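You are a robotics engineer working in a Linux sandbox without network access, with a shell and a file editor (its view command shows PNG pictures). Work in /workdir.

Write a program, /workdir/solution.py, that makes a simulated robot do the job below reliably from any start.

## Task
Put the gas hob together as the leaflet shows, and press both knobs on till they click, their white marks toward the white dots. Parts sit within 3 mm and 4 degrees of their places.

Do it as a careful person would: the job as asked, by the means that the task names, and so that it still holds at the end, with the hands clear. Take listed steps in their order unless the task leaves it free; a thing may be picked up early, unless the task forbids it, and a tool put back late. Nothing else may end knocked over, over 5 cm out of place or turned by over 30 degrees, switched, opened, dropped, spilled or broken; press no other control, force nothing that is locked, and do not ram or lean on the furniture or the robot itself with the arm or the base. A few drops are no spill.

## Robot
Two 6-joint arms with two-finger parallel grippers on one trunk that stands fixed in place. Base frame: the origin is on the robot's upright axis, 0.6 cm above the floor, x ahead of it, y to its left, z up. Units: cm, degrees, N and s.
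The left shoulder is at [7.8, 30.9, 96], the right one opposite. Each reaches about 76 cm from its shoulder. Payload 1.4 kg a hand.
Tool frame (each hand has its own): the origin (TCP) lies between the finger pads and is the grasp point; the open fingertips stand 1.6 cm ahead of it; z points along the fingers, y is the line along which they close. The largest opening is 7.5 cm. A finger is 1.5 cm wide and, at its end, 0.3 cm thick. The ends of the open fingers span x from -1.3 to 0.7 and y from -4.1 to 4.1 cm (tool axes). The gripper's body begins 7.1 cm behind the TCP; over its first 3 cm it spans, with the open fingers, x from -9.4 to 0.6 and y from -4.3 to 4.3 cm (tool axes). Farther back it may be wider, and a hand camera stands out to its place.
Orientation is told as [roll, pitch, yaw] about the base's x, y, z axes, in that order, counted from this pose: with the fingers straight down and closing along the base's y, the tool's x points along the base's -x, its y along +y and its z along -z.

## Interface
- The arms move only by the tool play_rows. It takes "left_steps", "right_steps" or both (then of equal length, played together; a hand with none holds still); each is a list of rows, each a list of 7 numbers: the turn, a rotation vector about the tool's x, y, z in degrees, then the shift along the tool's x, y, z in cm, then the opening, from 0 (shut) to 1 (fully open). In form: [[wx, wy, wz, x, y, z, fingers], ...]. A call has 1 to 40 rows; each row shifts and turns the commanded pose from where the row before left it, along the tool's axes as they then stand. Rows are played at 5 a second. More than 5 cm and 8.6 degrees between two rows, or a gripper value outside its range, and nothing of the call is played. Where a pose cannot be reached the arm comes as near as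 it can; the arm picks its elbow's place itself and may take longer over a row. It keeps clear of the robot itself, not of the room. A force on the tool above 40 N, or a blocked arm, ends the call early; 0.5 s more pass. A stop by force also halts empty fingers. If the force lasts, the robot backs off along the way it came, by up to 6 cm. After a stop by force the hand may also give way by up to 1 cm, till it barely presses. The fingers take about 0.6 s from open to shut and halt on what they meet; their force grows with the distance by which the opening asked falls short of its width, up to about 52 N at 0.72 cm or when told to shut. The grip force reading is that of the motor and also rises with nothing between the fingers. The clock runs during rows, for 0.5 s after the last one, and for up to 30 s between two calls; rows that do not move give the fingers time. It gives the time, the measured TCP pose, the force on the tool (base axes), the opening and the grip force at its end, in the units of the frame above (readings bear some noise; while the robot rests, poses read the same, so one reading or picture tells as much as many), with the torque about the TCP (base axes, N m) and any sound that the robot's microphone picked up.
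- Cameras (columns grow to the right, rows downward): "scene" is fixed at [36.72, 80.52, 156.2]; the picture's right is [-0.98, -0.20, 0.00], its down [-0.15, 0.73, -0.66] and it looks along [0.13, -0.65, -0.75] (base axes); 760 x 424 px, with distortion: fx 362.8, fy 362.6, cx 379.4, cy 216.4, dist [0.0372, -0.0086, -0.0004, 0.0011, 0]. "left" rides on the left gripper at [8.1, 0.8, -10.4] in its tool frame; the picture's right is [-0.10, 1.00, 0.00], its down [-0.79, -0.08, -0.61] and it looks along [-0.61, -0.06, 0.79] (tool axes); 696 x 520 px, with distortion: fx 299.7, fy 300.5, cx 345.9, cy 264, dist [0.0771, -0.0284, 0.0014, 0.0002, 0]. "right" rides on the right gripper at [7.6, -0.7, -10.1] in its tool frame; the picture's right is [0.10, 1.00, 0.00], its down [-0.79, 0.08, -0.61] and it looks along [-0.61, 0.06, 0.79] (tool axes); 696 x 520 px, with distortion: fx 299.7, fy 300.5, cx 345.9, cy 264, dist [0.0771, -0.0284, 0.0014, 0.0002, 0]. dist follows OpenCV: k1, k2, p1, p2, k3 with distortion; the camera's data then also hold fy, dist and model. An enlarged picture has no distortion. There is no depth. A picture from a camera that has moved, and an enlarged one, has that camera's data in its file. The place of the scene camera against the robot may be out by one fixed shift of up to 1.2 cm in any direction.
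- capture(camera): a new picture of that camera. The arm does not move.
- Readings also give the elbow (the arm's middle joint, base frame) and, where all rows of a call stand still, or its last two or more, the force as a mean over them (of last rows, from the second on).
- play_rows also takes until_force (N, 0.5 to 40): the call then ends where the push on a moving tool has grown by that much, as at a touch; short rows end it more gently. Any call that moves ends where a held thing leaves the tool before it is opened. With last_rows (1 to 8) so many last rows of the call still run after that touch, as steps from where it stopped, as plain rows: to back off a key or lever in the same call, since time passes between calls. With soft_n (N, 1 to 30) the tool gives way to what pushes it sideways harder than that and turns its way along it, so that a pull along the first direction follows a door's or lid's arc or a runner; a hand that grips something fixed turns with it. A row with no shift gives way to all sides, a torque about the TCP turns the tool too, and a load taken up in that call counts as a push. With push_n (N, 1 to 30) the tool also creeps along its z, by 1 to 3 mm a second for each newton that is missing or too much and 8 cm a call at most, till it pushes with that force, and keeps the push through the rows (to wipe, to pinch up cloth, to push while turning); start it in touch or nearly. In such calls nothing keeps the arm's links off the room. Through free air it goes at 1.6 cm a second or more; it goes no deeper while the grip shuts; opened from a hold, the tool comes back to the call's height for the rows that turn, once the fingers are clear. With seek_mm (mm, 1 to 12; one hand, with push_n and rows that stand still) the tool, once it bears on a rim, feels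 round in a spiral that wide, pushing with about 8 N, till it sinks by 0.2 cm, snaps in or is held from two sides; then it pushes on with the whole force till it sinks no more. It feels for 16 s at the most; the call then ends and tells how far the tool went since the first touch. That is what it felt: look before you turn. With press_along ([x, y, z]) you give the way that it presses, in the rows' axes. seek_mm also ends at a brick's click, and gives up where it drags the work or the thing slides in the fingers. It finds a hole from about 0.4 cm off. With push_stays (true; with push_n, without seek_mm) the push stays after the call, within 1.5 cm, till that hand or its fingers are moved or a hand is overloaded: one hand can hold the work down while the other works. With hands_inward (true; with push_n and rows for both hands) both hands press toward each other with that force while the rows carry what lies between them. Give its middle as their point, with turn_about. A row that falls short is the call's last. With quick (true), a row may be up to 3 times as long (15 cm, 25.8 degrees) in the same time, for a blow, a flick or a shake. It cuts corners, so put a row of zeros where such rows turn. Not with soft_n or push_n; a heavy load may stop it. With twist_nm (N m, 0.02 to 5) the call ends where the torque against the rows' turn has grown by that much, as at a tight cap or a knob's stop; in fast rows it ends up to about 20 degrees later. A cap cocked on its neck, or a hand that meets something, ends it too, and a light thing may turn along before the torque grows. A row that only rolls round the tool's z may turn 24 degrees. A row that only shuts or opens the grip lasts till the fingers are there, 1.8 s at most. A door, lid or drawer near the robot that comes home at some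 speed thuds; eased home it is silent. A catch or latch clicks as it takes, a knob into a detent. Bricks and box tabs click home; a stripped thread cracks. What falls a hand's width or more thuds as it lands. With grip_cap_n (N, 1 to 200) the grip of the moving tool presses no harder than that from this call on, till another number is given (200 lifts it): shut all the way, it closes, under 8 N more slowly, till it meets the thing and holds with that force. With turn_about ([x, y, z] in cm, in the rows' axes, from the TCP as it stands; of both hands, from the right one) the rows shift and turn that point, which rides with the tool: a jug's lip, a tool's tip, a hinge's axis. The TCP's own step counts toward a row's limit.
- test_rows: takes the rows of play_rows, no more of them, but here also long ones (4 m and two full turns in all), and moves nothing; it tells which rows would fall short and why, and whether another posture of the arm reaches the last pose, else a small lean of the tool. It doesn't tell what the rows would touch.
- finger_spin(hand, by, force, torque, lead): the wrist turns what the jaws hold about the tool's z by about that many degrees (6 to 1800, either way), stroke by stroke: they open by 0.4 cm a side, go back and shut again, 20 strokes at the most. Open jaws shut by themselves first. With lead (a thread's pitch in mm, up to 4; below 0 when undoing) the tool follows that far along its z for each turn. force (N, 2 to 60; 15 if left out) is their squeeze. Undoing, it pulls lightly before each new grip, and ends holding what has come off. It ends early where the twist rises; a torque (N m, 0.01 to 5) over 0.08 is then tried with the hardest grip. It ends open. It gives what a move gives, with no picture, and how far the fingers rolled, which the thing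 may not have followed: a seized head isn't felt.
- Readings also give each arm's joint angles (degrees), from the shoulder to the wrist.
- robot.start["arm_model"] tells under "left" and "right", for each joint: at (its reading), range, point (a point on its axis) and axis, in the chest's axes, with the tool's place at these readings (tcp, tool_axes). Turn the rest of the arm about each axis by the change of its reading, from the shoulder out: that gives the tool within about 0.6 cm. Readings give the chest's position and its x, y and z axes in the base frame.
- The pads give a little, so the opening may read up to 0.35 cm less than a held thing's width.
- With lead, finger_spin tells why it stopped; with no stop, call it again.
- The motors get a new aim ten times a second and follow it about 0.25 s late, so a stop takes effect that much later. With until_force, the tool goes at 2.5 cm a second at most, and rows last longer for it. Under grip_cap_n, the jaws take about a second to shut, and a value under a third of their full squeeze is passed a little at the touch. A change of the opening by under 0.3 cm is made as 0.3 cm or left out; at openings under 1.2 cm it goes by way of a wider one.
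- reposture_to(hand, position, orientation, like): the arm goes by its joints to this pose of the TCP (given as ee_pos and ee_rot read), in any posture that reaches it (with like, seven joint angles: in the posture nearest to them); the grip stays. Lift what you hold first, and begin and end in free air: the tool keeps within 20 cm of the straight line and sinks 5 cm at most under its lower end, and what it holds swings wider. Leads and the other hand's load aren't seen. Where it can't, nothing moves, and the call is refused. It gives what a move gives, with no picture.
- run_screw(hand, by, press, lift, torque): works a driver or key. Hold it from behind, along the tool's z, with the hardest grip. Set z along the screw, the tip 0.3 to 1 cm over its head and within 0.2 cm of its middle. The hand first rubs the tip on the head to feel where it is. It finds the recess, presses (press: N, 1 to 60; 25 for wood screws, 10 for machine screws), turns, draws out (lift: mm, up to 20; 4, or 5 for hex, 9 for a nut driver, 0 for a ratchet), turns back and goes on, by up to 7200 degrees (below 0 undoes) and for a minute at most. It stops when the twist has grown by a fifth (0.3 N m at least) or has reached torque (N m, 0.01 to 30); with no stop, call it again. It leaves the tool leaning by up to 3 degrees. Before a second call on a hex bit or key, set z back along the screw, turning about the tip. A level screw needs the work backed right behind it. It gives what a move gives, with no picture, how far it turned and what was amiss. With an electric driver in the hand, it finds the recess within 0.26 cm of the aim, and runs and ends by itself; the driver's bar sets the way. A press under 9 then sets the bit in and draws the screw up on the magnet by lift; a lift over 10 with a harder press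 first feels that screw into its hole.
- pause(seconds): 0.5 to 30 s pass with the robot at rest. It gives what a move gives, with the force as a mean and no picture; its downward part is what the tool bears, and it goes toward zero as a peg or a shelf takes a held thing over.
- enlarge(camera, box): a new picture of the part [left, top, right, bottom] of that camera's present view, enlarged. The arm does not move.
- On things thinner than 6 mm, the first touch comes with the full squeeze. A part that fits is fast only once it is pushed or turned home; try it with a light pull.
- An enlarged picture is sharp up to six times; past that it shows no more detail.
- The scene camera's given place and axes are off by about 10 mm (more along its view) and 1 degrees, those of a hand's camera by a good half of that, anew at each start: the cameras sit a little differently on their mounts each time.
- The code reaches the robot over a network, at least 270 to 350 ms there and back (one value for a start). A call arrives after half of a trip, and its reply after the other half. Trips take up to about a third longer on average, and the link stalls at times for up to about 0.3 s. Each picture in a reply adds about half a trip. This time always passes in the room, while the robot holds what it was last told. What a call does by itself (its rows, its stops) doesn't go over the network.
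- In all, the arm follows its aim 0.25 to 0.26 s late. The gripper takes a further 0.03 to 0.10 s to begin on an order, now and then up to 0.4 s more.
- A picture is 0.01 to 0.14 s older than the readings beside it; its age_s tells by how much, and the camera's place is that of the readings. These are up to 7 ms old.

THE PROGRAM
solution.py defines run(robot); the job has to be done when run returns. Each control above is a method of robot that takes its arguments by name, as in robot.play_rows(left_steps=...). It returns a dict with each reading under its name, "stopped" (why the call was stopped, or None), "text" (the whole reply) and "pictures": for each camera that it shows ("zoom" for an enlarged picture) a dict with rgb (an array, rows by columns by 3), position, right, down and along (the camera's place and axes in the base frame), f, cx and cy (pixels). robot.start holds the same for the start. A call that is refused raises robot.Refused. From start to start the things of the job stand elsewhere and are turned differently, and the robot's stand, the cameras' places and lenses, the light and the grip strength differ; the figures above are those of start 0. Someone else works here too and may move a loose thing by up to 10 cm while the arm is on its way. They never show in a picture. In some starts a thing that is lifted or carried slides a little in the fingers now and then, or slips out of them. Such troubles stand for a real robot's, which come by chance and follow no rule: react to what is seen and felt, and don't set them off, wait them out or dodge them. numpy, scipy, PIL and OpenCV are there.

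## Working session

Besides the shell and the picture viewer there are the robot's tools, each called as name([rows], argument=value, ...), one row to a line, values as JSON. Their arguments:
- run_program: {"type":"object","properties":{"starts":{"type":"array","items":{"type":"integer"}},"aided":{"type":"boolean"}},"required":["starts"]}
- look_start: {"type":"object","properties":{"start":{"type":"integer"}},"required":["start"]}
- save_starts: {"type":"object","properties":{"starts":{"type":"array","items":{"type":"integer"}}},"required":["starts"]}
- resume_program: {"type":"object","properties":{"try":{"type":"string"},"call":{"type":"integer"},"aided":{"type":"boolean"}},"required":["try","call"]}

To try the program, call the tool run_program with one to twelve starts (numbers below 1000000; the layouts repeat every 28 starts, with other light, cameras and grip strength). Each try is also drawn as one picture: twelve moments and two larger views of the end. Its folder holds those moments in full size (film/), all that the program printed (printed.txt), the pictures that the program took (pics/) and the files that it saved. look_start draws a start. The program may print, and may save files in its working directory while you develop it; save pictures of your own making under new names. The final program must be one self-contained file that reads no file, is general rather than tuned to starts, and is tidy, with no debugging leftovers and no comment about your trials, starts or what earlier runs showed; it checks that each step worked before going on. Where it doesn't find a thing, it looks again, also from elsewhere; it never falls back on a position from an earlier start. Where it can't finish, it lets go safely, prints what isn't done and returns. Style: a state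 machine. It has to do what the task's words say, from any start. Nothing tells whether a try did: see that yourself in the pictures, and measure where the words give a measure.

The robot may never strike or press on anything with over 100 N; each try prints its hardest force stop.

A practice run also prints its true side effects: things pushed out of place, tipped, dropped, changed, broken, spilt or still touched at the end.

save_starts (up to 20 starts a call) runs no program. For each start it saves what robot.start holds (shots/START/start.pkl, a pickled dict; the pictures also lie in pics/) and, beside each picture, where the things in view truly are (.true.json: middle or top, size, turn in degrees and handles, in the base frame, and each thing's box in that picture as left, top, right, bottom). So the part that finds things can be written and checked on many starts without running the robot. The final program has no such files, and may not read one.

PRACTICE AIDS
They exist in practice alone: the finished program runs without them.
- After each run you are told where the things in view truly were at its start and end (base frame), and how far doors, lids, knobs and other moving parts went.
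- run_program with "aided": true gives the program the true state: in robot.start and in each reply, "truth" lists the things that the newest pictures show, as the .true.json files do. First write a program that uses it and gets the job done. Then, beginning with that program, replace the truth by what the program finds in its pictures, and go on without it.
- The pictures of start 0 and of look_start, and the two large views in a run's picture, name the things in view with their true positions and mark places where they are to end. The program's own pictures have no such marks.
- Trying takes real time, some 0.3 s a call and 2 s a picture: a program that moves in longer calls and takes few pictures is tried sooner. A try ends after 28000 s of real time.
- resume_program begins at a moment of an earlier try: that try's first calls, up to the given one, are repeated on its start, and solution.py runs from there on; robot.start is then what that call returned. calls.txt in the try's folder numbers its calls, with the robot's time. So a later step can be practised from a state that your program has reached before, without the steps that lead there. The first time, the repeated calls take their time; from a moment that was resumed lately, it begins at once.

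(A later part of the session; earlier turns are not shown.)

```bash
cd /workdir && ls && wc -l src/* dev/* && cat src/1_base.py src/2_shapes.py
```

```text
dev
pics
runs
shots
solution.py
src
start0
view
   176 src/1_base.py
   154 src/2_shapes.py
   177 src/3_vision.py
   272 src/4_arm.py
    98 src/5_world.py
    41 dev/B.py
    25 dev/L.py
     8 dev/T.py
    11 dev/c1.py
    12 dev/c10.py
    42 dev/c11.py
    15 dev/c2.py
    12 dev/c3.py
     9 dev/c4.py
     9 dev/c5.py
    34 dev/c6.py
    28 dev/c7.py
    19 dev/c8.py
    10 dev/c9.py
   153 dev/cal.py
    21 dev/e1.py
    27 dev/e2.py
    30 dev/e3.py
    12 dev/e4.py
    15 dev/e5.py
    41 dev/e6.py
    19 dev/e7.py
     9 dev/e8.py
     6 dev/g1.py
    11 dev/g2.py
    42 dev/g3.py
    17 dev/g4.py
    19 dev/g5.py
     8 dev/g6.py
     8 dev/g7.py
     9 dev/g8.py
    34 dev/hook.py
   345 dev/k1.pkl
    21 dev/k1.py
    49 dev/k2.py
    60 dev/k3.py
    82 dev/lib0.py
     2 dev/mk.sh
    12 dev/mont.py
    19 dev/survey.py
    18 dev/survey2.py
    17 dev/survey3.py
    11 dev/t1.py
    19 dev/t2.py
    16 dev/t3.py
    17 dev/t4.py
    17 dev/t5.py
  2338 total
"""Assemble a two-burner gas hob with a two-armed robot.

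Everything is located by fitting edge models to the hand cameras' pictures.
The hob doubles as the calibration target that tells where each hand truly is.
Lengths are in cm, angles in degrees, forces in N; poses are 4x4 matrices.
"""
import itertools
from dataclasses import dataclass, field

import cv2
import numpy as np
from scipy.spatial.transform import Rotation

UP = np.array([0.0, 0.0, 1.0])


# ---------------------------------------------------------------- geometry

def turn(vector):
    """Rotation matrix (or a stack of them) for a rotation vector."""
    return Rotation.from_rotvec(np.asarray(vector, float), degrees=True).as_matrix()


def turn_vector(matrix):
    return Rotation.from_matrix(matrix).as_rotvec(degrees=True)


def pose(position=(0, 0, 0), rotation=None):
    position = np.asarray(position, float)
    rotation = np.eye(3) if rotation is None else rotation
    result = np.zeros(np.broadcast_shapes(position.shape[:-1], rotation.shape[:-2]) + (4, 4))
    result[..., :3, :3], result[..., :3, 3], result[..., 3, 3] = rotation, position, 1
    return result


def level(position, yaw=0.0):
    return pose(position, turn(yaw * UP))


def inverse(frame):
    return np.linalg.inv(frame)


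def apply(frame, points):
    return np.asarray(points, float) @ frame[:3, :3].T + frame[:3, 3]


def apply_each(frames, points):
    return points @ frames[:, :3, :3].swapaxes(1, 2) + frames[:, None, :3, 3]


def raised(frame, height):
    return pose(height * UP) @ frame


def twisted(frame, twist, pivot):
    """The frame turned about the pivot by twist[:3] and shifted by twist[3:]."""
    rotation = turn(twist[:3])
    return pose(pivot + twist[3:] - rotation @ pivot, rotation) @ frame


def twist_between(start, end, pivot):
    step = end @ inverse(start)
    return np.r_[turn_vector(step[:3, :3]), apply(step, pivot) - pivot]


def yaw_of(frame):
    return np.degrees(np.arctan2(frame[1, 0] - frame[0, 1], frame[0, 0] + frame[1, 1]))


def tilt_of(frame):
    return np.degrees(np.arccos(np.clip(frame[2, 2], -1, 1)))


def wrapped(angle, period=360.0):
    return (angle + period / 2) % period - period / 2


def unit(vectors):
    return vectors / (np.linalg.norm(vectors, axis=-1, keepdims=True) + 1e-12)


def attitude(yaw, lean=0.0, roll=0.0):
    """Tool axes: fingers down, then rolled, leant ahead about the closing line, and yawed."""
    angles = np.stack(np.broadcast_arrays(roll, np.negative(lean), yaw), -1)
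    return Rotation.from_euler("xyz", angles, degrees=True).as_matrix() @ np.diag([-1.0, 1.0, -1.0])


def spread(tilt, yaw, across, height):
    """Covariance of a twist, from its standard deviations."""
    return np.diag(np.square([tilt, tilt, yaw, across, across, height]) + 1e-10)


class Tube:
    """An upright hollow cylinder; a negative inner radius makes it solid."""

    def __init__(self, inner, outer, bottom, top, middle=(0, 0)):
        self.inner, self.outer, self.bottom, self.top = inner, outer, bottom, top
        self.middle = np.array(middle, float)

    def distance(self, points):
        radius = np.linalg.norm(points[..., :2] - self.middle, axis=-1)
        beside = np.maximum(self.inner - radius, radius - self.outer)
        above = np.maximum(self.bottom - points[..., 2], points[..., 2] - self.top)
        return np.hypot(np.maximum(beside, 0), np.maximum(above, 0)) + np.minimum(np.maximum(beside, above), 0)

    def hides(self, points, eye, grow):
        ray = eye - points
        ends = (np.array([[self.bottom - grow], [self.top + grow]]) - points[:, 2]) / (ray[:, 2] + 1e-9)
        first, last = np.clip(np.sort(ends, axis=0), 0, 1)
        flat, way = points[:, :2] - self.middle, ray[:, :2]
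        closest = np.clip(-(flat * way).sum(1) / ((way * way).sum(1) + 1e-9), first, last)
        radii = [np.linalg.norm(flat + t[:, None] * way, axis=1) for t in (first, last, closest)]
        return (last > first) & (radii[2] < self.outer + grow) & (np.maximum(*radii[:2]) > self.inner - grow)


class Block:
    """A box between two corners."""

    def __init__(self, low, high):
        self.low, self.high = np.array(low, float), np.array(high, float)

    def distance(self, points):
        outside = np.maximum(self.low - points, points - self.high)
        return np.linalg.norm(np.maximum(outside, 0), axis=-1) + np.minimum(outside.max(-1), 0)

    def hides(self, points, eye, grow):
        ray = eye - points + 1e-9
        ends = np.sort([(self.low - grow - points) / ray, (self.high + grow - points) / ray], axis=0)
        return np.maximum(ends[0].max(1), 0) < np.minimum(ends[1].min(1), 1)


class Group:
    """Several solids, placed together by one pose."""

    def __init__(self, solids, frame):
        self.solids, self.into = solids, inverse(frame)

    def distance(self, points):
        local = apply(self.into, points)
        return np.min([solid.distance(local) for solid in self.solids], axis=0)

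    def hides(self, points, eye, grow):
        local, eye = apply(self.into, points), apply(self.into, eye)
        return np.any([solid.hides(local, eye, grow) for solid in self.solids], axis=0)


def circle(radius, height, middle=(0, 0)):
    """Edge samples: rows of a point and the step to the next one."""
    count = int(np.clip(radius * 60, 24, 240))
    angle = np.arange(count) * 2 * np.pi / count
    cos, sin, step = np.cos(angle), np.sin(angle), 2 * np.pi * radius / count
    return np.c_[middle[0] + radius * cos, middle[1] + radius * sin, np.full(count, height),
                 -step * sin, step * cos, np.zeros(count)]


def lines(corners, closed=False, step=0.1):
    """Edge samples along a chain of straight lines."""
    corners = np.array(corners, float)
    samples = []
    for start, end in zip(corners, np.roll(corners, -1, 0) if closed else corners[1:]):
        count = max(1, int(np.linalg.norm(end - start) / step))
        stride = (end - start) / count
        samples.append(np.c_[start + np.outer(np.arange(count) + 0.5, stride), np.tile(stride, (count, 1))])
    return np.vstack(samples)


def rectangle(x_from, x_to, half_width, height, step=0.1):
    return lines([(x_from, -half_width, height), (x_to, -half_width, height),
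                  (x_to, half_width, height), (x_from, half_width, height)], True, step)


def placed(edges, frame):
    return np.c_[apply(frame, edges[:, :3]), edges[:, 3:] @ frame[:3, :3].T]


# ---------------------------------------------------------------- the hob and its parts

@dataclass
class Grip:
    """A way to hold a part: the fingers close on a point at some radius from its axis."""

    radius: float
    width: float
    lowest: float  # how far down the fingertips go
    cost: float = 0.0
    radial: bool = True  # whether the fingers close along the radius or across it
    bearings: tuple = tuple(range(0, 360, 15))
    rolls: tuple = (0,)
    middle: float = 0.0  # height of a wall's middle, which rolled fingers pinch corner to corner
    lean: float = 15.0


@dataclass(eq=False)
class Shape:
    """Edges to recognise a thing by, the solids that it fills, and how to handle it."""

    name: str
    edges: np.ndarray
    solids: list
    cue: np.ndarray = None  # level edges that a search looks for
    period: float = 0.0  # the turn after which it looks the same; 0 if it is round
    finish: str = ""
    patch: np.ndarray = None  # where its finish shows
    grips: tuple = ()
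    weight: float = 0.0

    @property
    def radius(self):
        return np.linalg.norm(self.edges[:, :2], axis=1).max()

    @property
    def hull(self):
        """Points that outline it, down to its foot."""
        points = self.edges[::len(self.edges) // 150 + 1, :3]
        return np.vstack([points, points[::4] * [1, 1, 0]])


HOB_HEIGHT = 6.2
TRAY_FLOOR = 0.4
SEATS = {"large": (3.2, 11.0), "small": (3.2, -11.0)}
STEMS = {"large": (-9.8, 4.5), "small": (-9.8, -4.5)}
BURNER_RADIUS = {"large": 3.7, "small": 2.9}
WALL_ROLLS = (0, 15, 25, 32, 38, 44, 50)


def circles(profile, middle=(0, 0)):
    return np.vstack([circle(radius, height, middle) for radius, height in profile])


def chamfered(inner, outer, bottom, top, chamfer, middle=(0, 0)):
    """Edges and solids of a tube whose top edges are chamfered."""
    profile = [(outer, bottom), (outer, top - chamfer), (outer - chamfer, top),
               (inner + chamfer, top), (inner, top - chamfer)]
    return [circles(profile, middle)], [Tube(inner, outer, bottom, top - chamfer, middle),
                                        Tube(inner + chamfer, outer - chamfer, bottom, top, middle)]


def hob_shape():
    """The origin is the middle of the top; x points from the knobs to the burners."""
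    edges = [rectangle(-13.4, 13.4, 21.9, -0.02, 0.2)]
    solids = [Block((-13.5, -22, -HOB_HEIGHT), (13.5, 22, 0))]
    for seat, stem in zip(SEATS.values(), STEMS.values()):
        seat_edges, seat_solids = chamfered(1.51, 2.4, 0, 1.6, 0.2, seat)
        edges += seat_edges + [circle(0.27, 0.13, seat), circles([(0.18, 1.28), (0.3, 0)], stem),
                               circle(0.45, 0, (stem[0] + 2.8, stem[1]))]
        solids += seat_solids + [Tube(-1, 0.3, 0, 1.2, stem)]
    return Shape("hob", np.vstack(edges), solids)


def plate_shape():
    edges = circles([(7.4, 0.88), (7.25, 0.97), (6.9, 0.2), (2.8, 0.12), (2.8, 1.2), (2.52, 1.2), (2.52, 0.08)])
    solids = [Tube(2.52, 2.8, 0, 1.2), Tube(2.52, 7.0, 0, 0.15), Tube(7.1, 7.4, 0.1, 0.88)]
    grips = (Grip(0, 5.6, 0.4), Grip(2.66, 0.28, 0.35, 5, rolls=WALL_ROLLS, middle=0.8),
             Grip(7.15, 0.4, 0.35, 7, rolls=WALL_ROLLS[:3], middle=0.7))
    return Shape("drip plate", edges, solids, circles([(7.35, 1.0), (2.65, 1.0)]), 0, "steel", circle(5, 0.2), grips, 1.0)


def base_shape(size):
    outer = BURNER_RADIUS[size]
    edges, solids = chamfered(outer - 0.51, outer, 1.59, 2.5, 0.1)
    edges += [circles([(outer - 0.51, 1.6), (1.1, 1.62)])]
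    solids += [Tube(-1, outer - 0.5, 1.3, 1.6), Tube(-1, 1.4, 0, 1.5)]
    grips = (Grip(0, 2 * outer, 1.2), Grip(outer - 0.25, 0.5, 1.75, 3, rolls=WALL_ROLLS, middle=2.05))
    return Shape(f"{size} burner base", np.vstack(edges), solids, circles([(outer, 2.45), (outer - 0.45, 2.45)]),
                 0, "steel", circle(outer - 0.25, 2.5), grips, 0.8)


def ring_shape(size):
    outer = BURNER_RADIUS[size]
    edges, solids = chamfered(outer - 1.6, outer, 0.6, 1.7, 0.12)
    edges += [circle(outer - 1.6, 0.01)]
    solids += [Tube(outer - 1.6, outer - 0.6, 0, 0.8)]
    grips = (Grip(0, 2 * outer, 0.65), Grip(outer - 0.8, 1.6, 0.65, 3, rolls=WALL_ROLLS[:4], middle=1.15))
    return Shape(f"{size} flame ring", np.vstack(edges), solids, circles([(outer, 1.65), (outer - 1.55, 1.65)]),
                 0, "brass", circle(outer - 0.8, 1.7), grips, 1.0)


def cap_shape(size):
    outer = BURNER_RADIUS[size] - 0.75
    solids = [Tube(-1, outer, 0.67, 1.19), Tube(-1, outer - 0.95, 0, 1.4)]
    return Shape(f"{size} burner cap", circles([(outer, 0.67), (outer, 1.19)]), solids, circle(outer, 1.1),
                 0, "black", circle(0.7 * outer, 1.3), (Grip(0, 2 * outer, 0.55),), 0.8)


def support_shape():
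    edges = [circles([(7.57, 0.02), (7.57, 0.8), (8.3, 0.8), (8.3, 0.02)])]
    solids = [Tube(7.57, 8.3, 0, 0.8)]
    side = [(8.27, 0.8), (8.27, 6), (3.02, 6), (3.02, 5.19), (7.64, 5.19), (7.64, 0.8)]
    prong = np.vstack([lines([(x, y, z) for x, z in side]) for y in (-0.27, 0.27)]
                      + [lines([(x, -0.27, z), (x, 0.27, z)]) for x, z in side[1:4]])
    bars = [Block((7.64, -0.27, 0), (8.27, 0.27, 6)), Block((3.02, -0.27, 5.19), (8.27, 0.27, 6))]
    diagonals = (45, 135, 225, 315)
    for frame in (level((0, 0, 0), yaw) for yaw in diagonals):
        edges.append(placed(prong, frame))
        solids.append(Group(bars, frame))
    return Shape("pan support", np.vstack(edges), solids, circles([(7.57, 0.7), (8.3, 0.7)]), 90, "black",
                 circle(7.93, 0.8), (Grip(4.7, 0.55, 4.4, radial=False, bearings=diagonals),), 2.5)


def knob_shape():
    """Its x points along the white mark."""
    edges = [circles([(1.9, 0), (1.9, 0.59)]), rectangle(0.2, 1.69, 0.23, 2.43, 0.04),
             rectangle(-1.72, 1.74, 0.58, 2.3, 0.04), rectangle(-1.75, 1.75, 0.58, 0.59, 0.04)]
    edges += [lines([(x, y, 0.6), (x, y, 2.3)], step=0.04) for x in (-1.72, 1.72) for y in (-0.57, 0.57)]
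    solids = [Tube(-1, 1.9, 0, 0.59), Block((-1.72, -0.58, 0.5), (1.72, 0.58, 2.32))]
    return Shape("knob", np.vstack(edges), solids, circle(1.9, 0.45), 360, "black", circle(1.3, 0.6),
                 (Grip(0, 1.2, 0.85, radial=False, bearings=(0, 180)),), 0.2)


def tray_shape():
    rim = rectangle(-19.45, 19.45, 13.95, 1.2, 0.2)
    rim = rim[(np.abs(rim[:, 0]) < 18.3) | (np.abs(rim[:, 1]) < 12.8)]
    walls = [Block((19.1, -14, 0), (19.45, 14, 1.22)), Block((-19.5, 13.6, 0), (19.5, 13.95, 1.22))]
    solids = [Block((-19.4, -13.9, 0), (19.4, 13.9, TRAY_FLOOR)), Group(walls, level((0, 0, 0), 180))] + walls
    return Shape("tray", rim, solids, rim, 180)


def leaflet_shape():
    """A tent card; the origin is the middle of its front foot."""
    face = lines([(0, -21, 0.1), (0, 21, 0.1), (9.65, 21, 26.5), (9.65, -21, 26.5)], True, 0.2)
    return Shape("leaflet", face, [Group([Block((0.1, -21, -3), (12, 21, 28))], pose(rotation=turn((0, 20, 0))))])


def assembly_shape(bare, parts):
    """The hob with the parts that sit on it, each given as its shape and its pose on the hob."""
    edges = [bare.edges] + [placed(shape.edges, frame) for shape, frame in parts]
    return Shape("hob", np.vstack(edges), bare.solids + [Group(shape.solids, frame) for shape, frame in parts])
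```

```bash
cd /workdir && cat src/3_vision.py
```

```text
# ---------------------------------------------------------------- pictures

@dataclass
class Fit:
    pose: np.ndarray
    score: float
    covariance: np.ndarray
    samples: int


class Picture:
    """An undistorted picture with its camera's pose and its edges, sorted by direction."""

    DIRECTIONS = 12

    def __init__(self, shot):
        self.focal = np.array([shot["f"], shot.get("fy", shot["f"])], float)
        self.centre = np.array([shot["cx"], shot["cy"]], float)
        axes = np.column_stack([shot["right"], shot["down"], shot["along"]])
        self.camera = pose(shot["position"], Rotation.from_matrix(axes).as_matrix())
        self.rgb = np.ascontiguousarray(shot["rgb"], np.uint8)
        self.size = np.array(self.rgb.shape[1::-1])
        self.usable = np.ones(self.rgb.shape[:2], np.uint8)
        if shot.get("dist") is not None:
            self._undistort(np.array(shot["dist"], float))
        self.usable = cv2.erode(self.usable, np.ones((9, 9)), borderValue=0)
        self._find_edges()

    def _undistort(self, distortion):
        matrix = np.array([[self.focal[0], 0, self.centre[0]], [0, self.focal[1], self.centre[1]], [0, 0, 1]])
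        maps = cv2.initUndistortRectifyMap(matrix, distortion, None, matrix, self.size.tolist(), cv2.CV_32F)
        self.rgb = cv2.remap(self.rgb, *maps, cv2.INTER_CUBIC, borderMode=cv2.BORDER_REPLICATE)
        self.usable = cv2.remap(self.usable, *maps, cv2.INTER_NEAREST)

    def _find_edges(self):
        smooth = cv2.GaussianBlur(20 * np.sqrt(self.rgb.astype(np.float32) + 20), (0, 0), 1.1)
        dx, dy = cv2.Sobel(smooth, -1, 1, 0) / 8, cv2.Sobel(smooth, -1, 0, 1) / 8
        xx, xy, yy = (dx * dx).sum(2), (dx * dy).sum(2), (dy * dy).sum(2)
        angle = 0.5 * np.arctan2(2 * xy, xx - yy)
        slope = np.sqrt((xx + yy + np.hypot(xx - yy, 2 * xy)) / 2)
        row, column = np.indices(slope.shape, np.float32)
        cos, sin = np.cos(angle), np.sin(angle)
        ahead = cv2.remap(slope, column + cos, row + sin, cv2.INTER_CUBIC)
        behind = cv2.remap(slope, column - cos, row - sin, cv2.INTER_CUBIC)
        grain = max(np.percentile(slope[self.usable > 0], 30), 0.2)
        crest = (slope >= ahead) & (slope > behind) & (slope > 2.6 * grain) & (self.usable > 0)
        shift = 0.5 * (behind - ahead)[crest] / ((behind - 2 * slope + ahead)[crest] - 1e-9)
        self.normals = np.c_[cos[crest], sin[crest]]
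        self.edges = np.c_[column[crest], row[crest]] + shift[:, None] * self.normals
        self.weights = np.minimum(slope[crest] / (6 * grain), 1)
        numbers = np.cumsum(crest).reshape(crest.shape) - 1
        self.nearest = np.zeros((self.DIRECTIONS,) + crest.shape, np.int32)
        for index in range(self.DIRECTIONS):
            chosen = crest & (np.abs(np.sin(angle - index * np.pi / self.DIRECTIONS)) < 0.29)
            if chosen.any():
                _, labels = cv2.distanceTransformWithLabels((~chosen).astype(np.uint8), cv2.DIST_L2, 3,
                                                            labelType=cv2.DIST_LABEL_PIXEL)
                self.nearest[index] = numbers[chosen][labels - 1]

    def project(self, points):
        local = apply(inverse(self.camera), points)
        return local[..., :2] / np.maximum(local[..., 2:], 1e-3) * self.focal + self.centre

    def on_plane(self, pixels, height):
        """Where the pixels' rays meet a level plane; far away for rays that miss it."""
        rays = np.c_[(pixels - self.centre) / self.focal, np.ones(len(pixels))] @ self.camera[:3, :3].T
        return self.camera[:3, 3] + rays * ((height - self.camera[2, 3]) / np.minimum(rays[:, 2:], -1e-3))

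    def index(self, pixels):
        whole = np.clip(np.rint(pixels), 0, self.size - 1).astype(int)
        return whole[..., 1], whole[..., 0]

    def blank(self, corners):
        """Leave out what lies behind a convex body."""
        outline = cv2.convexHull(np.clip(self.project(corners), -9000, 9000).astype(np.int32))
        cv2.fillConvexPoly(self.usable, outline, 0)
        cv2.polylines(self.usable, [outline], True, 0, int(self.focal[0] / 100) + 3)

    def shows(self, points, others):
        """Which points are in view and not hidden by other things."""
        seen = self.usable[self.index(self.project(points))] > 0
        for thing in others:
            seen[seen] = ~thing.body.hides(points[seen], self.camera[:3, 3], 0.1)
        return seen

    def colour(self, points, others=()):
        """The median colour at those of the points that are in view."""
        pixels = self.project(points[self.shows(points, others)])
        return np.median(self.rgb[self.index(pixels)], axis=0) + 1.0 if len(pixels) else None

    def spots(self, cue, height, middle, reach, yaws=(0.0,), count=4):
        """The level poses within reach of the middle at which most of a flat cue's edges show."""
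        cell, bins = (0.25 if len(yaws) == 1 else 0.5), 8
        rim = int(np.linalg.norm(cue[:, :2], axis=1).max() / cell) + 2
        inner = 2 * int(reach / cell)
        corner = middle[:2] - (inner / 2 + rim) * cell
        plane = height + cue[:, 2].mean()
        points = self.on_plane(self.edges, plane)
        ways = self.on_plane(self.edges + self.normals[:, ::-1] * [-1, 1], plane) - points
        cells = np.rint((points[:, :2] - corner) / cell).astype(int)
        inside = ((cells >= 0) & (cells < inner + 2 * rim)).all(1)
        heading = np.floor(np.arctan2(ways[inside, 1], ways[inside, 0]) * bins / np.pi).astype(int)
        maps = np.zeros((bins,) + (inner + 2 * rim,) * 2, np.float32)
        for neighbour in (0, 1):
            np.maximum.at(maps, ((heading + neighbour) % bins, *cells[inside].T), self.weights[inside])
        maps = [np.maximum(layer, 0.8 * cv2.dilate(layer, np.ones((3, 3)))) for layer in maps]
        votes = np.zeros((len(yaws), inner, inner), np.float32)
        for layer, yaw in zip(votes, yaws):
            for x, y, _, dx, dy, _ in placed(cue[::len(cue) // 90 + 1], level((0, 0, 0), yaw)):
                row, column = rim + round(x / cell), rim + round(y / cell)
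                layer += maps[round(np.arctan2(dy, dx) * bins / np.pi) % bins][row:row + inner, column:column + inner]
        best = cv2.GaussianBlur(votes.max(0), (0, 0), 0.7)
        peaks = np.argwhere((best == cv2.dilate(best, np.ones((11, 11)))) & (best > 0))
        peaks = peaks[np.argsort(-best[tuple(peaks.T)])[:count]]
        return [level([*(corner + (peak + rim) * cell), height], yaws[votes[:, peak[0], peak[1]].argmax()])
                for peak in peaks]

    def outline(self, shape, frame, others, limit=450):
        """The shape's visible edge samples, evenly spaced in the picture."""
        points = apply(frame, shape.edges[:, :3])
        hidden = Group(shape.solids, frame).hides(points, self.camera[:3, 3], -0.04)
        edges = shape.edges[~hidden][self.shows(points[~hidden], others)]
        ends = self.project(apply(frame, [edges[:, :3], edges[:, :3] + edges[:, 3:]]))
        run = np.cumsum(np.r_[0, np.linalg.norm(ends[1] - ends[0], axis=1)])
        return edges[np.diff(run // max(3.0, run[-1] / limit)) > 0]

    def fit(self, shape, guess, doubt, others=(), pivot=None, starts=60):
        """Fit a shape's edges near a guessed pose; doubt is the covariance of its twist about the pivot."""
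        pivot = guess[:3, 3] if pivot is None else pivot
        root = np.linalg.cholesky(doubt)
        random = np.random.default_rng(0)
        best, scatter, result = np.zeros(6), np.eye(6), Fit(guess, 0.0, doubt, 0)
        for reach in (12, 4, 3):
            edges = self.outline(shape, result.pose, others)
            if len(edges) < 12 or len(self.edges) < 12:
                return Fit(guess, 0.0, doubt, 0)
            trials = best + random.normal(size=(starts, 6)) @ scatter.T * np.linspace(0, 1.8, starts)[:, None]
            best, score, left = self._descend(edges, guess, pivot, root, trials, reach)
            result = Fit(twisted(guess, root @ best, pivot), score, root @ left @ root.T, len(edges))
            scatter = np.linalg.cholesky(inverse(inverse(left) / 300 + np.eye(6)))
            starts = min(starts, 40)
        return result

    def _descend(self, edges, guess, pivot, root, trials, reach):
        """Pull many trial twists onto the nearest picture edges and return the best."""
        axes = self.camera[:3, :3]
        arms, ways = apply(guess, edges[:, :3]) - pivot, edges[:, 3:] @ guess[:3, :3].T
        for width in np.r_[np.geomspace(reach, 1.0, 8), 1.0, 1.0]:
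            twists = trials @ root.T
            rotations = turn(twists[:, :3]).transpose(0, 2, 1)
            lever = arms @ rotations
            local = (lever + (pivot + twists[:, 3:] - self.camera[:3, 3])[:, None]) @ axes
            way = ways @ (rotations @ axes)
            depth = np.maximum(local[..., 2:], 1.0)
            flat = local[..., :2] / depth
            along = unit(way[..., :2] - flat * way[..., 2:])
            normal = along[..., ::-1] * [-1, 1]
            direction = np.rint(np.arctan2(normal[..., 1], normal[..., 0]) * self.DIRECTIONS / np.pi).astype(int)
            pixels = flat * self.focal + self.centre
            found = self.nearest[(direction % self.DIRECTIONS,) + self.index(pixels)]
            gap = self.edges[found] - pixels
            miss = (gap * normal).sum(2)
            slide = np.maximum(np.abs((gap * along).sum(2)) - 1, 0)
            closeness = 1 / (1 + (miss ** 2 + slide ** 2) / width ** 2)
            support = self.weights[found] * closeness
            pull = normal * self.focal
            pull = np.concatenate([pull, -(pull * flat).sum(2, keepdims=True)], 2) / depth @ axes.T
            jacobian = np.concatenate([np.radians(np.cross(lever, pull)), pull], 2) @ root
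            weighted = jacobian * (0.3 * support * closeness / width ** 2)[..., None]
            stiffness = weighted.transpose(0, 2, 1) @ jacobian + np.eye(6)
            order = np.argsort((trials ** 2).sum(1) - support.sum(1))
            order = order[:max(8, len(order) // 2)] if width < 2.2 else order
            step = np.linalg.solve(stiffness, ((weighted * miss[..., None]).sum(1) - trials)[..., None])
            trials = (trials + step[..., 0])[order]
        return trials[0], support[order[0]].mean(), inverse(stiffness[order[0]])
```

```bash
cd /workdir && cat src/4_arm.py src/5_world.py
```

```text
# ---------------------------------------------------------------- arms

class Trouble(Exception):
    """A step did not work out."""


FULL_OPENING = 7.5
FINGERTIP = np.array([0.05, 0.0, 1.6])


def finger_outline(opening):
    """The fingers' silhouette, as the hand's own camera sees it, in the tool frame."""
    front = [(0.62, 0.29, 1.4), (0.63, 0.43, 0.6), (0.65, 0.62, -0.6), (0.67, 1.04, -2.0), (0.7, 2.1, -4.6)]
    back = [(0.55, 0.15, 1.57), (0.55, 0, 1.57), (-0.45, 0, 1.59), (-1.93, 0.03, 0.17), (-4.06, 0.2, -1.96)]
    chains = [(np.array(chain) + [0, opening / 2, 0]) * [1, side, 1] for chain in (front, back) for side in (1, -1)]
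    return Shape("fingers", np.vstack([lines(chain, step=0.05) for chain in chains]), [])


def gripper_pieces(opening):
    """Corner points of the convex pieces of the gripper, in the tool frame."""
    sections = [(1.6, -0.45, 0.25), (-0.6, -2.7, 0.62), (-4.7, -7.4, 2.15), (-6.6, -9.0, 2.9)]
    pieces = [np.array(list(itertools.product((-9.4, 0.3), (-4.5, 4.5), (-6.0, -9.5))))]
    for side, upper in itertools.product((1, -1), range(1, len(sections))):
        pieces.append(np.array([(x, side * (opening / 2 + y), z) for z, back, thick in sections[upper - 1:upper + 1]
                                for x in (back, 0.68) for y in (0, thick)]))
    return pieces


class Arm:
    """One arm: its kinematics with their errors, its camera, and motion that allows for joint friction."""

    JOINTS = [0, 1, 3, 4, 5, 6]
    LIMIT_MARGIN = np.array([[8, -8], [8, -8], [26, -8], [6, -6], [8, -8], [6, -6]])
    STIFFNESS = np.array([80.0, 80.0, 80.0, 10.0, 10.0, 10.0])  # N m per radian
    FRICTION = np.array([0.65, 1.35, 0.8, 0.6, 0.75, 0.75])  # degrees of command that move nothing
    PULSE_GAIN = np.array([0.8, 0.8, 0.7, 0.6, 0.58, 0.67])
    PULSE_SCATTER = np.array([0.09, 0.14, 0.22, 0.13, 0.07, 0.08])
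    ERROR_SPREAD = np.r_[0.7, 1, 1, 3, 3, 2,  # the joints' zeros
                         0.6, 0.6, 1,  # sag of the three joints that bear weight
                         0.4, 0.4, 0.1, 1, 1, 1,  # twist of the arm's foot
                         0.4, 0.4, 0.4, 0.1, 0.1, 0.1,  # lasting twist of the tool
                         0.25, 0.25, 0.2, 0.1, 0.1, 0.1]  # twist of the tool in the present posture

    def __init__(self, robot, side):
        self.robot, self.side = robot, side
        start, model = robot.start, robot.start["arm_model"][side]
        chest = pose(start["chest position"], Rotation.from_matrix(np.array(start["chest axes"]).T).as_matrix())
        self.zero = np.array(model["at"])[self.JOINTS]
        self.limits = np.array(model["range"])[self.JOINTS] + self.LIMIT_MARGIN
        self.pivots = apply(chest, np.array(model["point"])[self.JOINTS])
        self.axes = unit(np.array(model["axis"])[self.JOINTS]) @ chest[:3, :3].T
        self.flange = chest @ pose(model["tcp"], Rotation.from_matrix(np.array(model["tool_axes"]).T).as_matrix())
        self.errors = np.zeros(len(self.ERROR_SPREAD))
        self.load = 0.0
        self.grip = 1.0
        self.joints = self.zero
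        self._read(start)
        self.command = self.joints.copy()
        self.breakaway = np.array([self.FRICTION, self.FRICTION])
        self.mount = inverse(self.chain(self.joints)[0]) @ Picture(start["pictures"][side]).camera

    # kinematics

    def chain(self, joints):
        """The tool's pose by the motors' readings, and each joint's pivot and axis."""
        angles = np.asarray(joints, float) - self.zero
        rotations = turn((angles[..., None] * self.axes).reshape(-1, 3)).reshape(angles.shape + (3, 3))
        links = pose(self.pivots - (rotations @ self.pivots[..., None])[..., 0], rotations)
        for index in range(1, 6):
            links[..., index, :, :] = links[..., index - 1, :, :] @ links[..., index, :, :]
        pivots = (links[..., :3, :3] @ self.pivots[..., None])[..., 0] + links[..., :3, 3]
        return links[..., 5, :, :] @ self.flange, pivots, (links[..., :3, :3] @ self.axes[..., None])[..., 0]

    def true_chain(self, joints, errors=None):
        errors = self.errors if errors is None else errors
        slopes = np.sin(np.radians(np.cumsum(joints[..., 1:4], -1) - [0, 14, 0]))
        bent = joints + errors[:6]
        bent[..., 1:4] += slopes @ np.array([[1, 0, 0], [0.7, 1, 0], [0.2, 0.3, 1]]) * errors[6:9]
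        tool, pivots, axes = self.chain(bent)
        foot = twisted(np.eye(4), errors[9:15], self.pivots[0])
        return foot @ tool @ twisted(np.eye(4), errors[15:21] + errors[21:], FINGERTIP), apply(foot, pivots), axes

    @property
    def tool(self):
        """Where the tool truly is."""
        return self.true_chain(self.joints)[0]

    @staticmethod
    def jacobian(pivots, axes, point):
        """The twist about a point for one degree of each joint, as columns."""
        return np.concatenate([axes, np.radians(np.cross(axes, point[..., None, :] - pivots))], -1).swapaxes(-1, -2)

    def bearing(self, point):
        away = np.asarray(point)[..., :2] - self.pivots[0, :2]
        return np.degrees(np.arctan2(away[..., 1], away[..., 0]))

    def solve(self, goals, seed=None):
        """Joint angles for true tool poses, and by how much each falls short; position comes first."""
        if seed is None:
            heading = self.bearing(goals[..., :3, 3])
            yaw = np.degrees(np.arctan2(-goals[..., 0, 1], goals[..., 1, 1]))
            seed = np.zeros(goals.shape[:-2] + (6,)) + [0, 35, 85, 45, 90, 0]
            seed[..., 0] = heading * np.sign(self.axes[0, 2])
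            seed[..., 5] = -wrapped(yaw - heading) * np.sign(self.axes[5] @ self.flange[:3, 2])
        joints = np.clip(seed, *self.limits.T)
        weights = np.array([0.1, 0.1, 0.1, 1, 1, 1])
        for _ in range(14):
            tool, pivots, axes = self.true_chain(joints)
            rotation = goals[..., :3, :3] @ tool[..., :3, :3].swapaxes(-1, -2)
            miss = np.concatenate([turn_vector(rotation), goals[..., :3, 3] - tool[..., :3, 3]], -1) * weights
            columns = (self.jacobian(pivots, axes, tool[..., :3, 3]) * weights[:, None]).swapaxes(-1, -2)
            for _ in range(2):
                step = np.linalg.solve(columns @ columns.swapaxes(-1, -2) + 1e-4 * np.eye(6), columns @ miss[..., None])
                step = step[..., 0]
                stuck = np.where(step > 0, joints >= self.limits[:, 1], joints <= self.limits[:, 0])
                columns = columns * ~stuck[..., None]
            joints = np.clip(joints + step / np.maximum(np.abs(step).max(-1, keepdims=True) / 25, 1), *self.limits.T)
        return joints, np.linalg.norm(miss, axis=-1)

    def offset_for(self, joints, force):
        """How far the command has to lead the joints for the tool to exert a force."""
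        tool, pivots, axes = self.chain(joints)
        torque = np.cross(axes, tool[..., None, :3, 3] - pivots) @ force / 100
        return np.degrees(torque / self.STIFFNESS)

    # talking to the robot

    def _read(self, reply):
        """Take the joint angles from a reply, sharpened by its finer reading of the tool's pose."""
        joints = np.array(reply[f"{self.side}_joint angles"], float)[self.JOINTS]
        roll, pitch, yaw = reply[f"{self.side}_ee_rot"]
        read = pose(reply[f"{self.side}_ee_pos"], attitude(yaw, -pitch, roll))
        tool, pivots, axes = self.chain(joints)
        weights = np.array([1, 1, 1, 4, 4, 4])
        jacobian = self.jacobian(pivots, axes, tool[:3, 3]) * weights[:, None]
        miss = twist_between(tool, read, tool[:3, 3]) * weights
        self.joints = joints + np.linalg.solve(jacobian.T @ jacobian + np.eye(6), jacobian.T @ miss)
        self.opening = float(reply[f"{self.side}_gripper_width"])
        self.force = np.array(reply[f"{self.side}_contact_force"], float)
        self.reply = reply

    def _rows(self, commands):
        rows, now = [], self.chain(self.command)[0]
        for goal in self.chain(np.array(commands))[0]:
            rotation, shift = turn_vector(now[:3, :3].T @ goal[:3, :3]), goal[:3, 3] - now[:3, 3]
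            count = int(max(np.linalg.norm(rotation) / 8.4, np.linalg.norm(shift) / 4.8)) + 1
            for index in range(count):
                axes = now[:3, :3] @ turn(rotation * index / count)
                rows.append(np.r_[rotation / count, shift @ axes / count, self.grip].tolist())
            now = goal
        return rows

    def send(self, commands):
        """Play commanded joint angles, one set a row."""
        rows = self._rows(commands)
        for first in range(0, len(rows), 40):
            self._read(self.robot.play_rows(**{f"{self.side}_steps": rows[first:first + 40]}))
            if self.reply["stopped"]:
                reason = self.reply["stopped"]
                self.regain_command()
                raise Trouble(f"the {self.side} arm stopped: {reason}")
        self.command = np.array(commands[-1])

    def regain_command(self):
        """After an early stop the commanded pose is unknown: set it to where the arm stands."""
        self.command = self.joints.copy()
        try:
            self._read(self.robot.reposture_to(hand=self.side, position=self.reply[f"{self.side}_ee_pos"],
                                               orientation=self.reply[f"{self.side}_ee_rot"],
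                                               like=self.reply[f"{self.side}_joint angles"]))
        except self.robot.Refused:
            pass

    def look(self, around=None):
        """A picture from the hand's camera; enlarged to the given points if there are any."""
        if around is None:
            shot = self.robot.capture(camera=self.side)["pictures"][self.side]
        else:
            shot = self.robot.enlarge(camera=self.side, box=self._box(around))["pictures"]["zoom"]
        picture = Picture(shot)
        picture.camera = self.tool @ self.mount
        return picture

    def view(self, around=None):
        """As look, with the gripper blanked out."""
        picture = self.look(around)
        for piece in gripper_pieces(self.opening):
            picture.blank(apply(self.tool, piece))
        return picture

    def _box(self, points):
        lens = self.robot.start["pictures"][self.side]
        size = np.array(np.shape(lens["rgb"])[1::-1])
        local = apply(inverse(self.tool @ self.mount), points)
        pixels = np.clip(local[:, :2] / np.maximum(local[:, 2:], 1) * lens["f"] + [lens["cx"], lens["cy"]], 0, size)
        half = size * np.clip(((np.ptp(pixels, axis=0) + 40) / size).max(), 0.33, 0.9) / 2
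        middle = np.clip((pixels.min(0) + pixels.max(0)) / 2, half, size - half)
        return [int(value) for value in np.r_[middle - half, middle + half]]

    # motion

    def held_up(self, joints):
        return joints + self.offset_for(joints, self.load * UP)

    def set_opening(self, opening):
        self.grip = float(np.clip(opening / FULL_OPENING, 0, 1))
        self.send([self.command] * 3)

    def line(self, start, end):
        """Closely spaced joint angles that take the tool straight from one posture to another."""
        places = self.true_chain(np.array([start, end]))[0][:, :3, 3]
        count = int(max(np.linalg.norm(places[1] - places[0]), np.abs(end - start).max() / 3)) + 2
        between = np.linspace(start, end, count)
        tools = self.true_chain(between)[0]
        tools[:, :3, 3] = np.linspace(*places, count)
        return np.vstack([start, self.solve(tools[1:], between[1:])[0]])

    def follow(self, legs, speed=14.0):
        """Glide along each leg, the command leading each joint by its friction, and come to rest."""
        lead, commands = np.zeros(6), []
        for path in legs:
            strides = np.linalg.norm(np.diff(self.chain(path)[0][:, :3, 3], axis=0), axis=1)
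            run = np.r_[0, np.cumsum(np.maximum(strides, np.abs(np.diff(path, axis=0)).max(1) / 2) + 1e-6)]
            share = (1 - np.cos(np.linspace(0, np.pi, int(run[-1] / speed * 6) + 4))) / 2
            rows = np.column_stack([np.interp(share * run[-1], run, angles) for angles in path.T])
            for step, row in zip(np.diff(rows, axis=0), self.held_up(rows[1:])):
                lead = np.clip(lead + 4 * step, -self.FRICTION, self.FRICTION)
                commands.append(row + lead)
        self.send(commands + [commands[-1], commands[-1], commands[-1] - lead])

    def move(self, goal, speed=14.0):
        self.follow([self.line(self.joints, self.solve(goal)[0])], speed)

    def nudge(self, goal, point, tolerance, tries=8):
        """Step the joints with short pulses till a point of the tool is at its goal.

        The tolerance is (tilt, yaw, across, height); returns the miss in tolerances.
        """
        scale = 1 / np.sqrt(np.diag(spread(*tolerance)))
        for attempt in range(tries + 1):
            pivot = apply(self.tool, point)
            miss = twist_between(self.tool, goal, pivot) * scale
            worst = max(np.hypot(*miss[:2]), abs(miss[2]), np.hypot(*miss[3:5]), abs(miss[5]))
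            if worst <= 1 or attempt == tries:
                return worst
            jacobian = self.jacobian(*self.true_chain(self.joints)[1:], pivot) * scale[:, None]
            self._pulse(self._fewest_joints(jacobian, miss))

    def _fewest_joints(self, jacobian, miss):
        """The joint steps that promise the smallest miss, given that every pulse scatters."""
        chosen = np.array(list(itertools.product((0.0, 1.0), repeat=6)))[1:]
        rows = jacobian.T * chosen[..., None]
        effect = (jacobian ** 2).sum(0)
        steps = np.linalg.solve(rows @ rows.swapaxes(1, 2) + np.diag(0.01 * effect + 1e-6), rows @ miss[:, None])[..., 0]
        steps = np.clip(steps, *(self.limits + [-1.5, 1.5] - self.joints[:, None]).T) * chosen
        cost = ((miss - steps @ jacobian.T) ** 2).sum(1) + (chosen * self.PULSE_SCATTER ** 2 + 0.01 * steps ** 2) @ effect
        best = steps[cost.argmin()]
        return best / max(1.0, np.abs(best).max() / 2.5)

    def _pulse(self, steps):
        before, sense = self.joints, np.sign(steps)
        slot = ((steps > 0).astype(int), np.arange(6))
        rest = self.held_up(before)
        kick = rest + sense * self.breakaway[slot] + steps / self.PULSE_GAIN
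        kick = np.clip(kick, *(self.limits + [-3.5, 3.5]).T)
        middle = rest + steps + (self.breakaway[1] - self.breakaway[0]) / 2
        self.send([kick, kick, np.clip(middle, *(self.limits + [-3.5, 3.5]).T)])
        lacking = sense * (before + steps - self.joints) / self.PULSE_GAIN
        self.breakaway[slot] = np.clip(self.breakaway[slot] + np.clip(0.6 * lacking, -0.4, 0.4),
                                       self.FRICTION - 0.9, self.FRICTION + 1.2)


# ---------------------------------------------------------------- what is where

@dataclass(eq=False)
class Thing:
    shape: Shape
    pose: np.ndarray = None

    @property
    def body(self):
        return Group(self.shape.solids, self.pose)

    @property
    def place(self):
        return self.pose[:3, 3]


class Calibration:
    """A Kalman filter over the hob's place and both arms' errors, fed by pictures of the hob."""

    HOB_SPREAD = np.array([2.0, 2.0, 2.0, 4.0])

    def __init__(self, hob, arms):
        self.hob, self.arms = hob, arms
        self.state = np.r_[hob.place, yaw_of(hob.pose), np.concatenate([arm.errors for arm in arms])]
        self.spread = np.r_[self.HOB_SPREAD, np.tile(Arm.ERROR_SPREAD, len(arms))]
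        self.doubt = np.diag(self.spread ** 2)
        self.slots = dict(zip(arms, np.arange(4, len(self.state)).reshape(len(arms), -1)))
        self.postures = {arm: arm.joints for arm in arms}

    def _hob_in_tool(self, state, arm):
        return inverse(arm.true_chain(arm.joints, state[self.slots[arm]])[0]) @ level(state[:3], state[3])

    def _publish(self):
        self.hob.pose = level(self.state[:3], self.state[3])
        for arm in self.arms:
            arm.errors = self.state[self.slots[arm]]

    def _fade(self, arm):
        """What was learnt about one posture says the less the farther the arm has moved since."""
        kept = np.ones(len(self.state))
        kept[self.slots[arm][-6:]] = 0.95 * np.exp(-np.abs(arm.joints - self.postures[arm]).max() / 40)
        self.state = self.state * kept
        self.doubt = self.doubt * np.outer(kept, kept) + np.diag((1 - kept ** 2) * self.spread ** 2)
        self.postures[arm] = arm.joints
        self._publish()

    def sight(self, arm, picture, others=()):
        """Fit the hob in a picture just taken; on success correct the arm's and the picture's pose."""
        self._fade(arm)
        tool = arm.tool
        pivot = tool[:3, 3]
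        jacobian = np.column_stack([
            twist_between(self.hob.pose, tool @ self._hob_in_tool(self.state + 0.01 * step, arm), pivot) / 0.01
            for step in np.eye(len(self.state))])
        expected = jacobian @ self.doubt @ jacobian.T
        picture.camera = tool @ arm.mount
        fit = picture.fit(self.hob.shape, self.hob.pose, expected, others, pivot, starts=100)
        found = fit.score >= 0.4 and fit.samples >= 60
        if found:
            gain = self.doubt @ jacobian.T @ inverse(expected)
            self.state = self.state + gain @ twist_between(self.hob.pose, fit.pose, pivot)
            self.doubt = self.doubt + gain @ (fit.covariance - expected) @ gain.T
            self._publish()
        picture.camera = arm.tool @ arm.mount
        return found


def calibrate_mount(arm):
    """Find where the camera sits on the hand from the outline of the open fingers."""
    shape, tool = finger_outline(arm.opening), arm.tool
    tips = apply(tool, FINGERTIP)
    for around, doubt in ((None, spread(0.25, 0.25, 0.5, 0.5)),
                          (apply(tool, [(0, -5, 2.5), (0, 5, -3)]), spread(0.15, 0.15, 0.1, 0.1))):
        fit = arm.look(around).fit(shape, tool, doubt, pivot=tips, starts=300)
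        if fit.score < 0.5:
            return False
        arm.mount = inverse(fit.pose) @ tool @ arm.mount
    return True


def find_hob(picture, shape):
    """The hob's pose, from the largest red area in a picture; None if that is no hob."""
    red, green, blue = cv2.GaussianBlur(picture.rgb, (0, 0), 1.5).astype(float).transpose(2, 0, 1)
    mask = (red > 1.35 * green + 5) & (blue > green - 0.2 * (red - green)) & (red > 1.2 * blue) & (picture.usable > 0)
    mask = cv2.morphologyEx(mask.astype(np.uint8), cv2.MORPH_CLOSE, np.ones((9, 9)))
    areas = cv2.findContours(mask, cv2.RETR_EXTERNAL, cv2.CHAIN_APPROX_NONE)[0]
    if not areas:
        return None
    eye = picture.camera[:3, 3]
    border = picture.on_plane(max(areas, key=cv2.contourArea)[:, 0], eye[2] - 1) - eye
    middle, sides, angle = cv2.minAreaRect(border[:, :2].astype(np.float32))
    yaw = angle + 90 * (sides[0] > sides[1])
    fits = [picture.fit(shape, level(eye + depth * np.r_[middle, -1], yaw + flip), spread(3, 4, 2, 2), starts=400)
            for depth in (27, 44) / (np.sort(sides) + 1e-3) for flip in (0, 180)]
    best = max(fits, key=lambda fit: fit.score * (fit.samples > 150))
    return level(best.pose[:3, 3], yaw_of(best.pose)) if best.score > 0.6 and best.samples > 150 else None
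```

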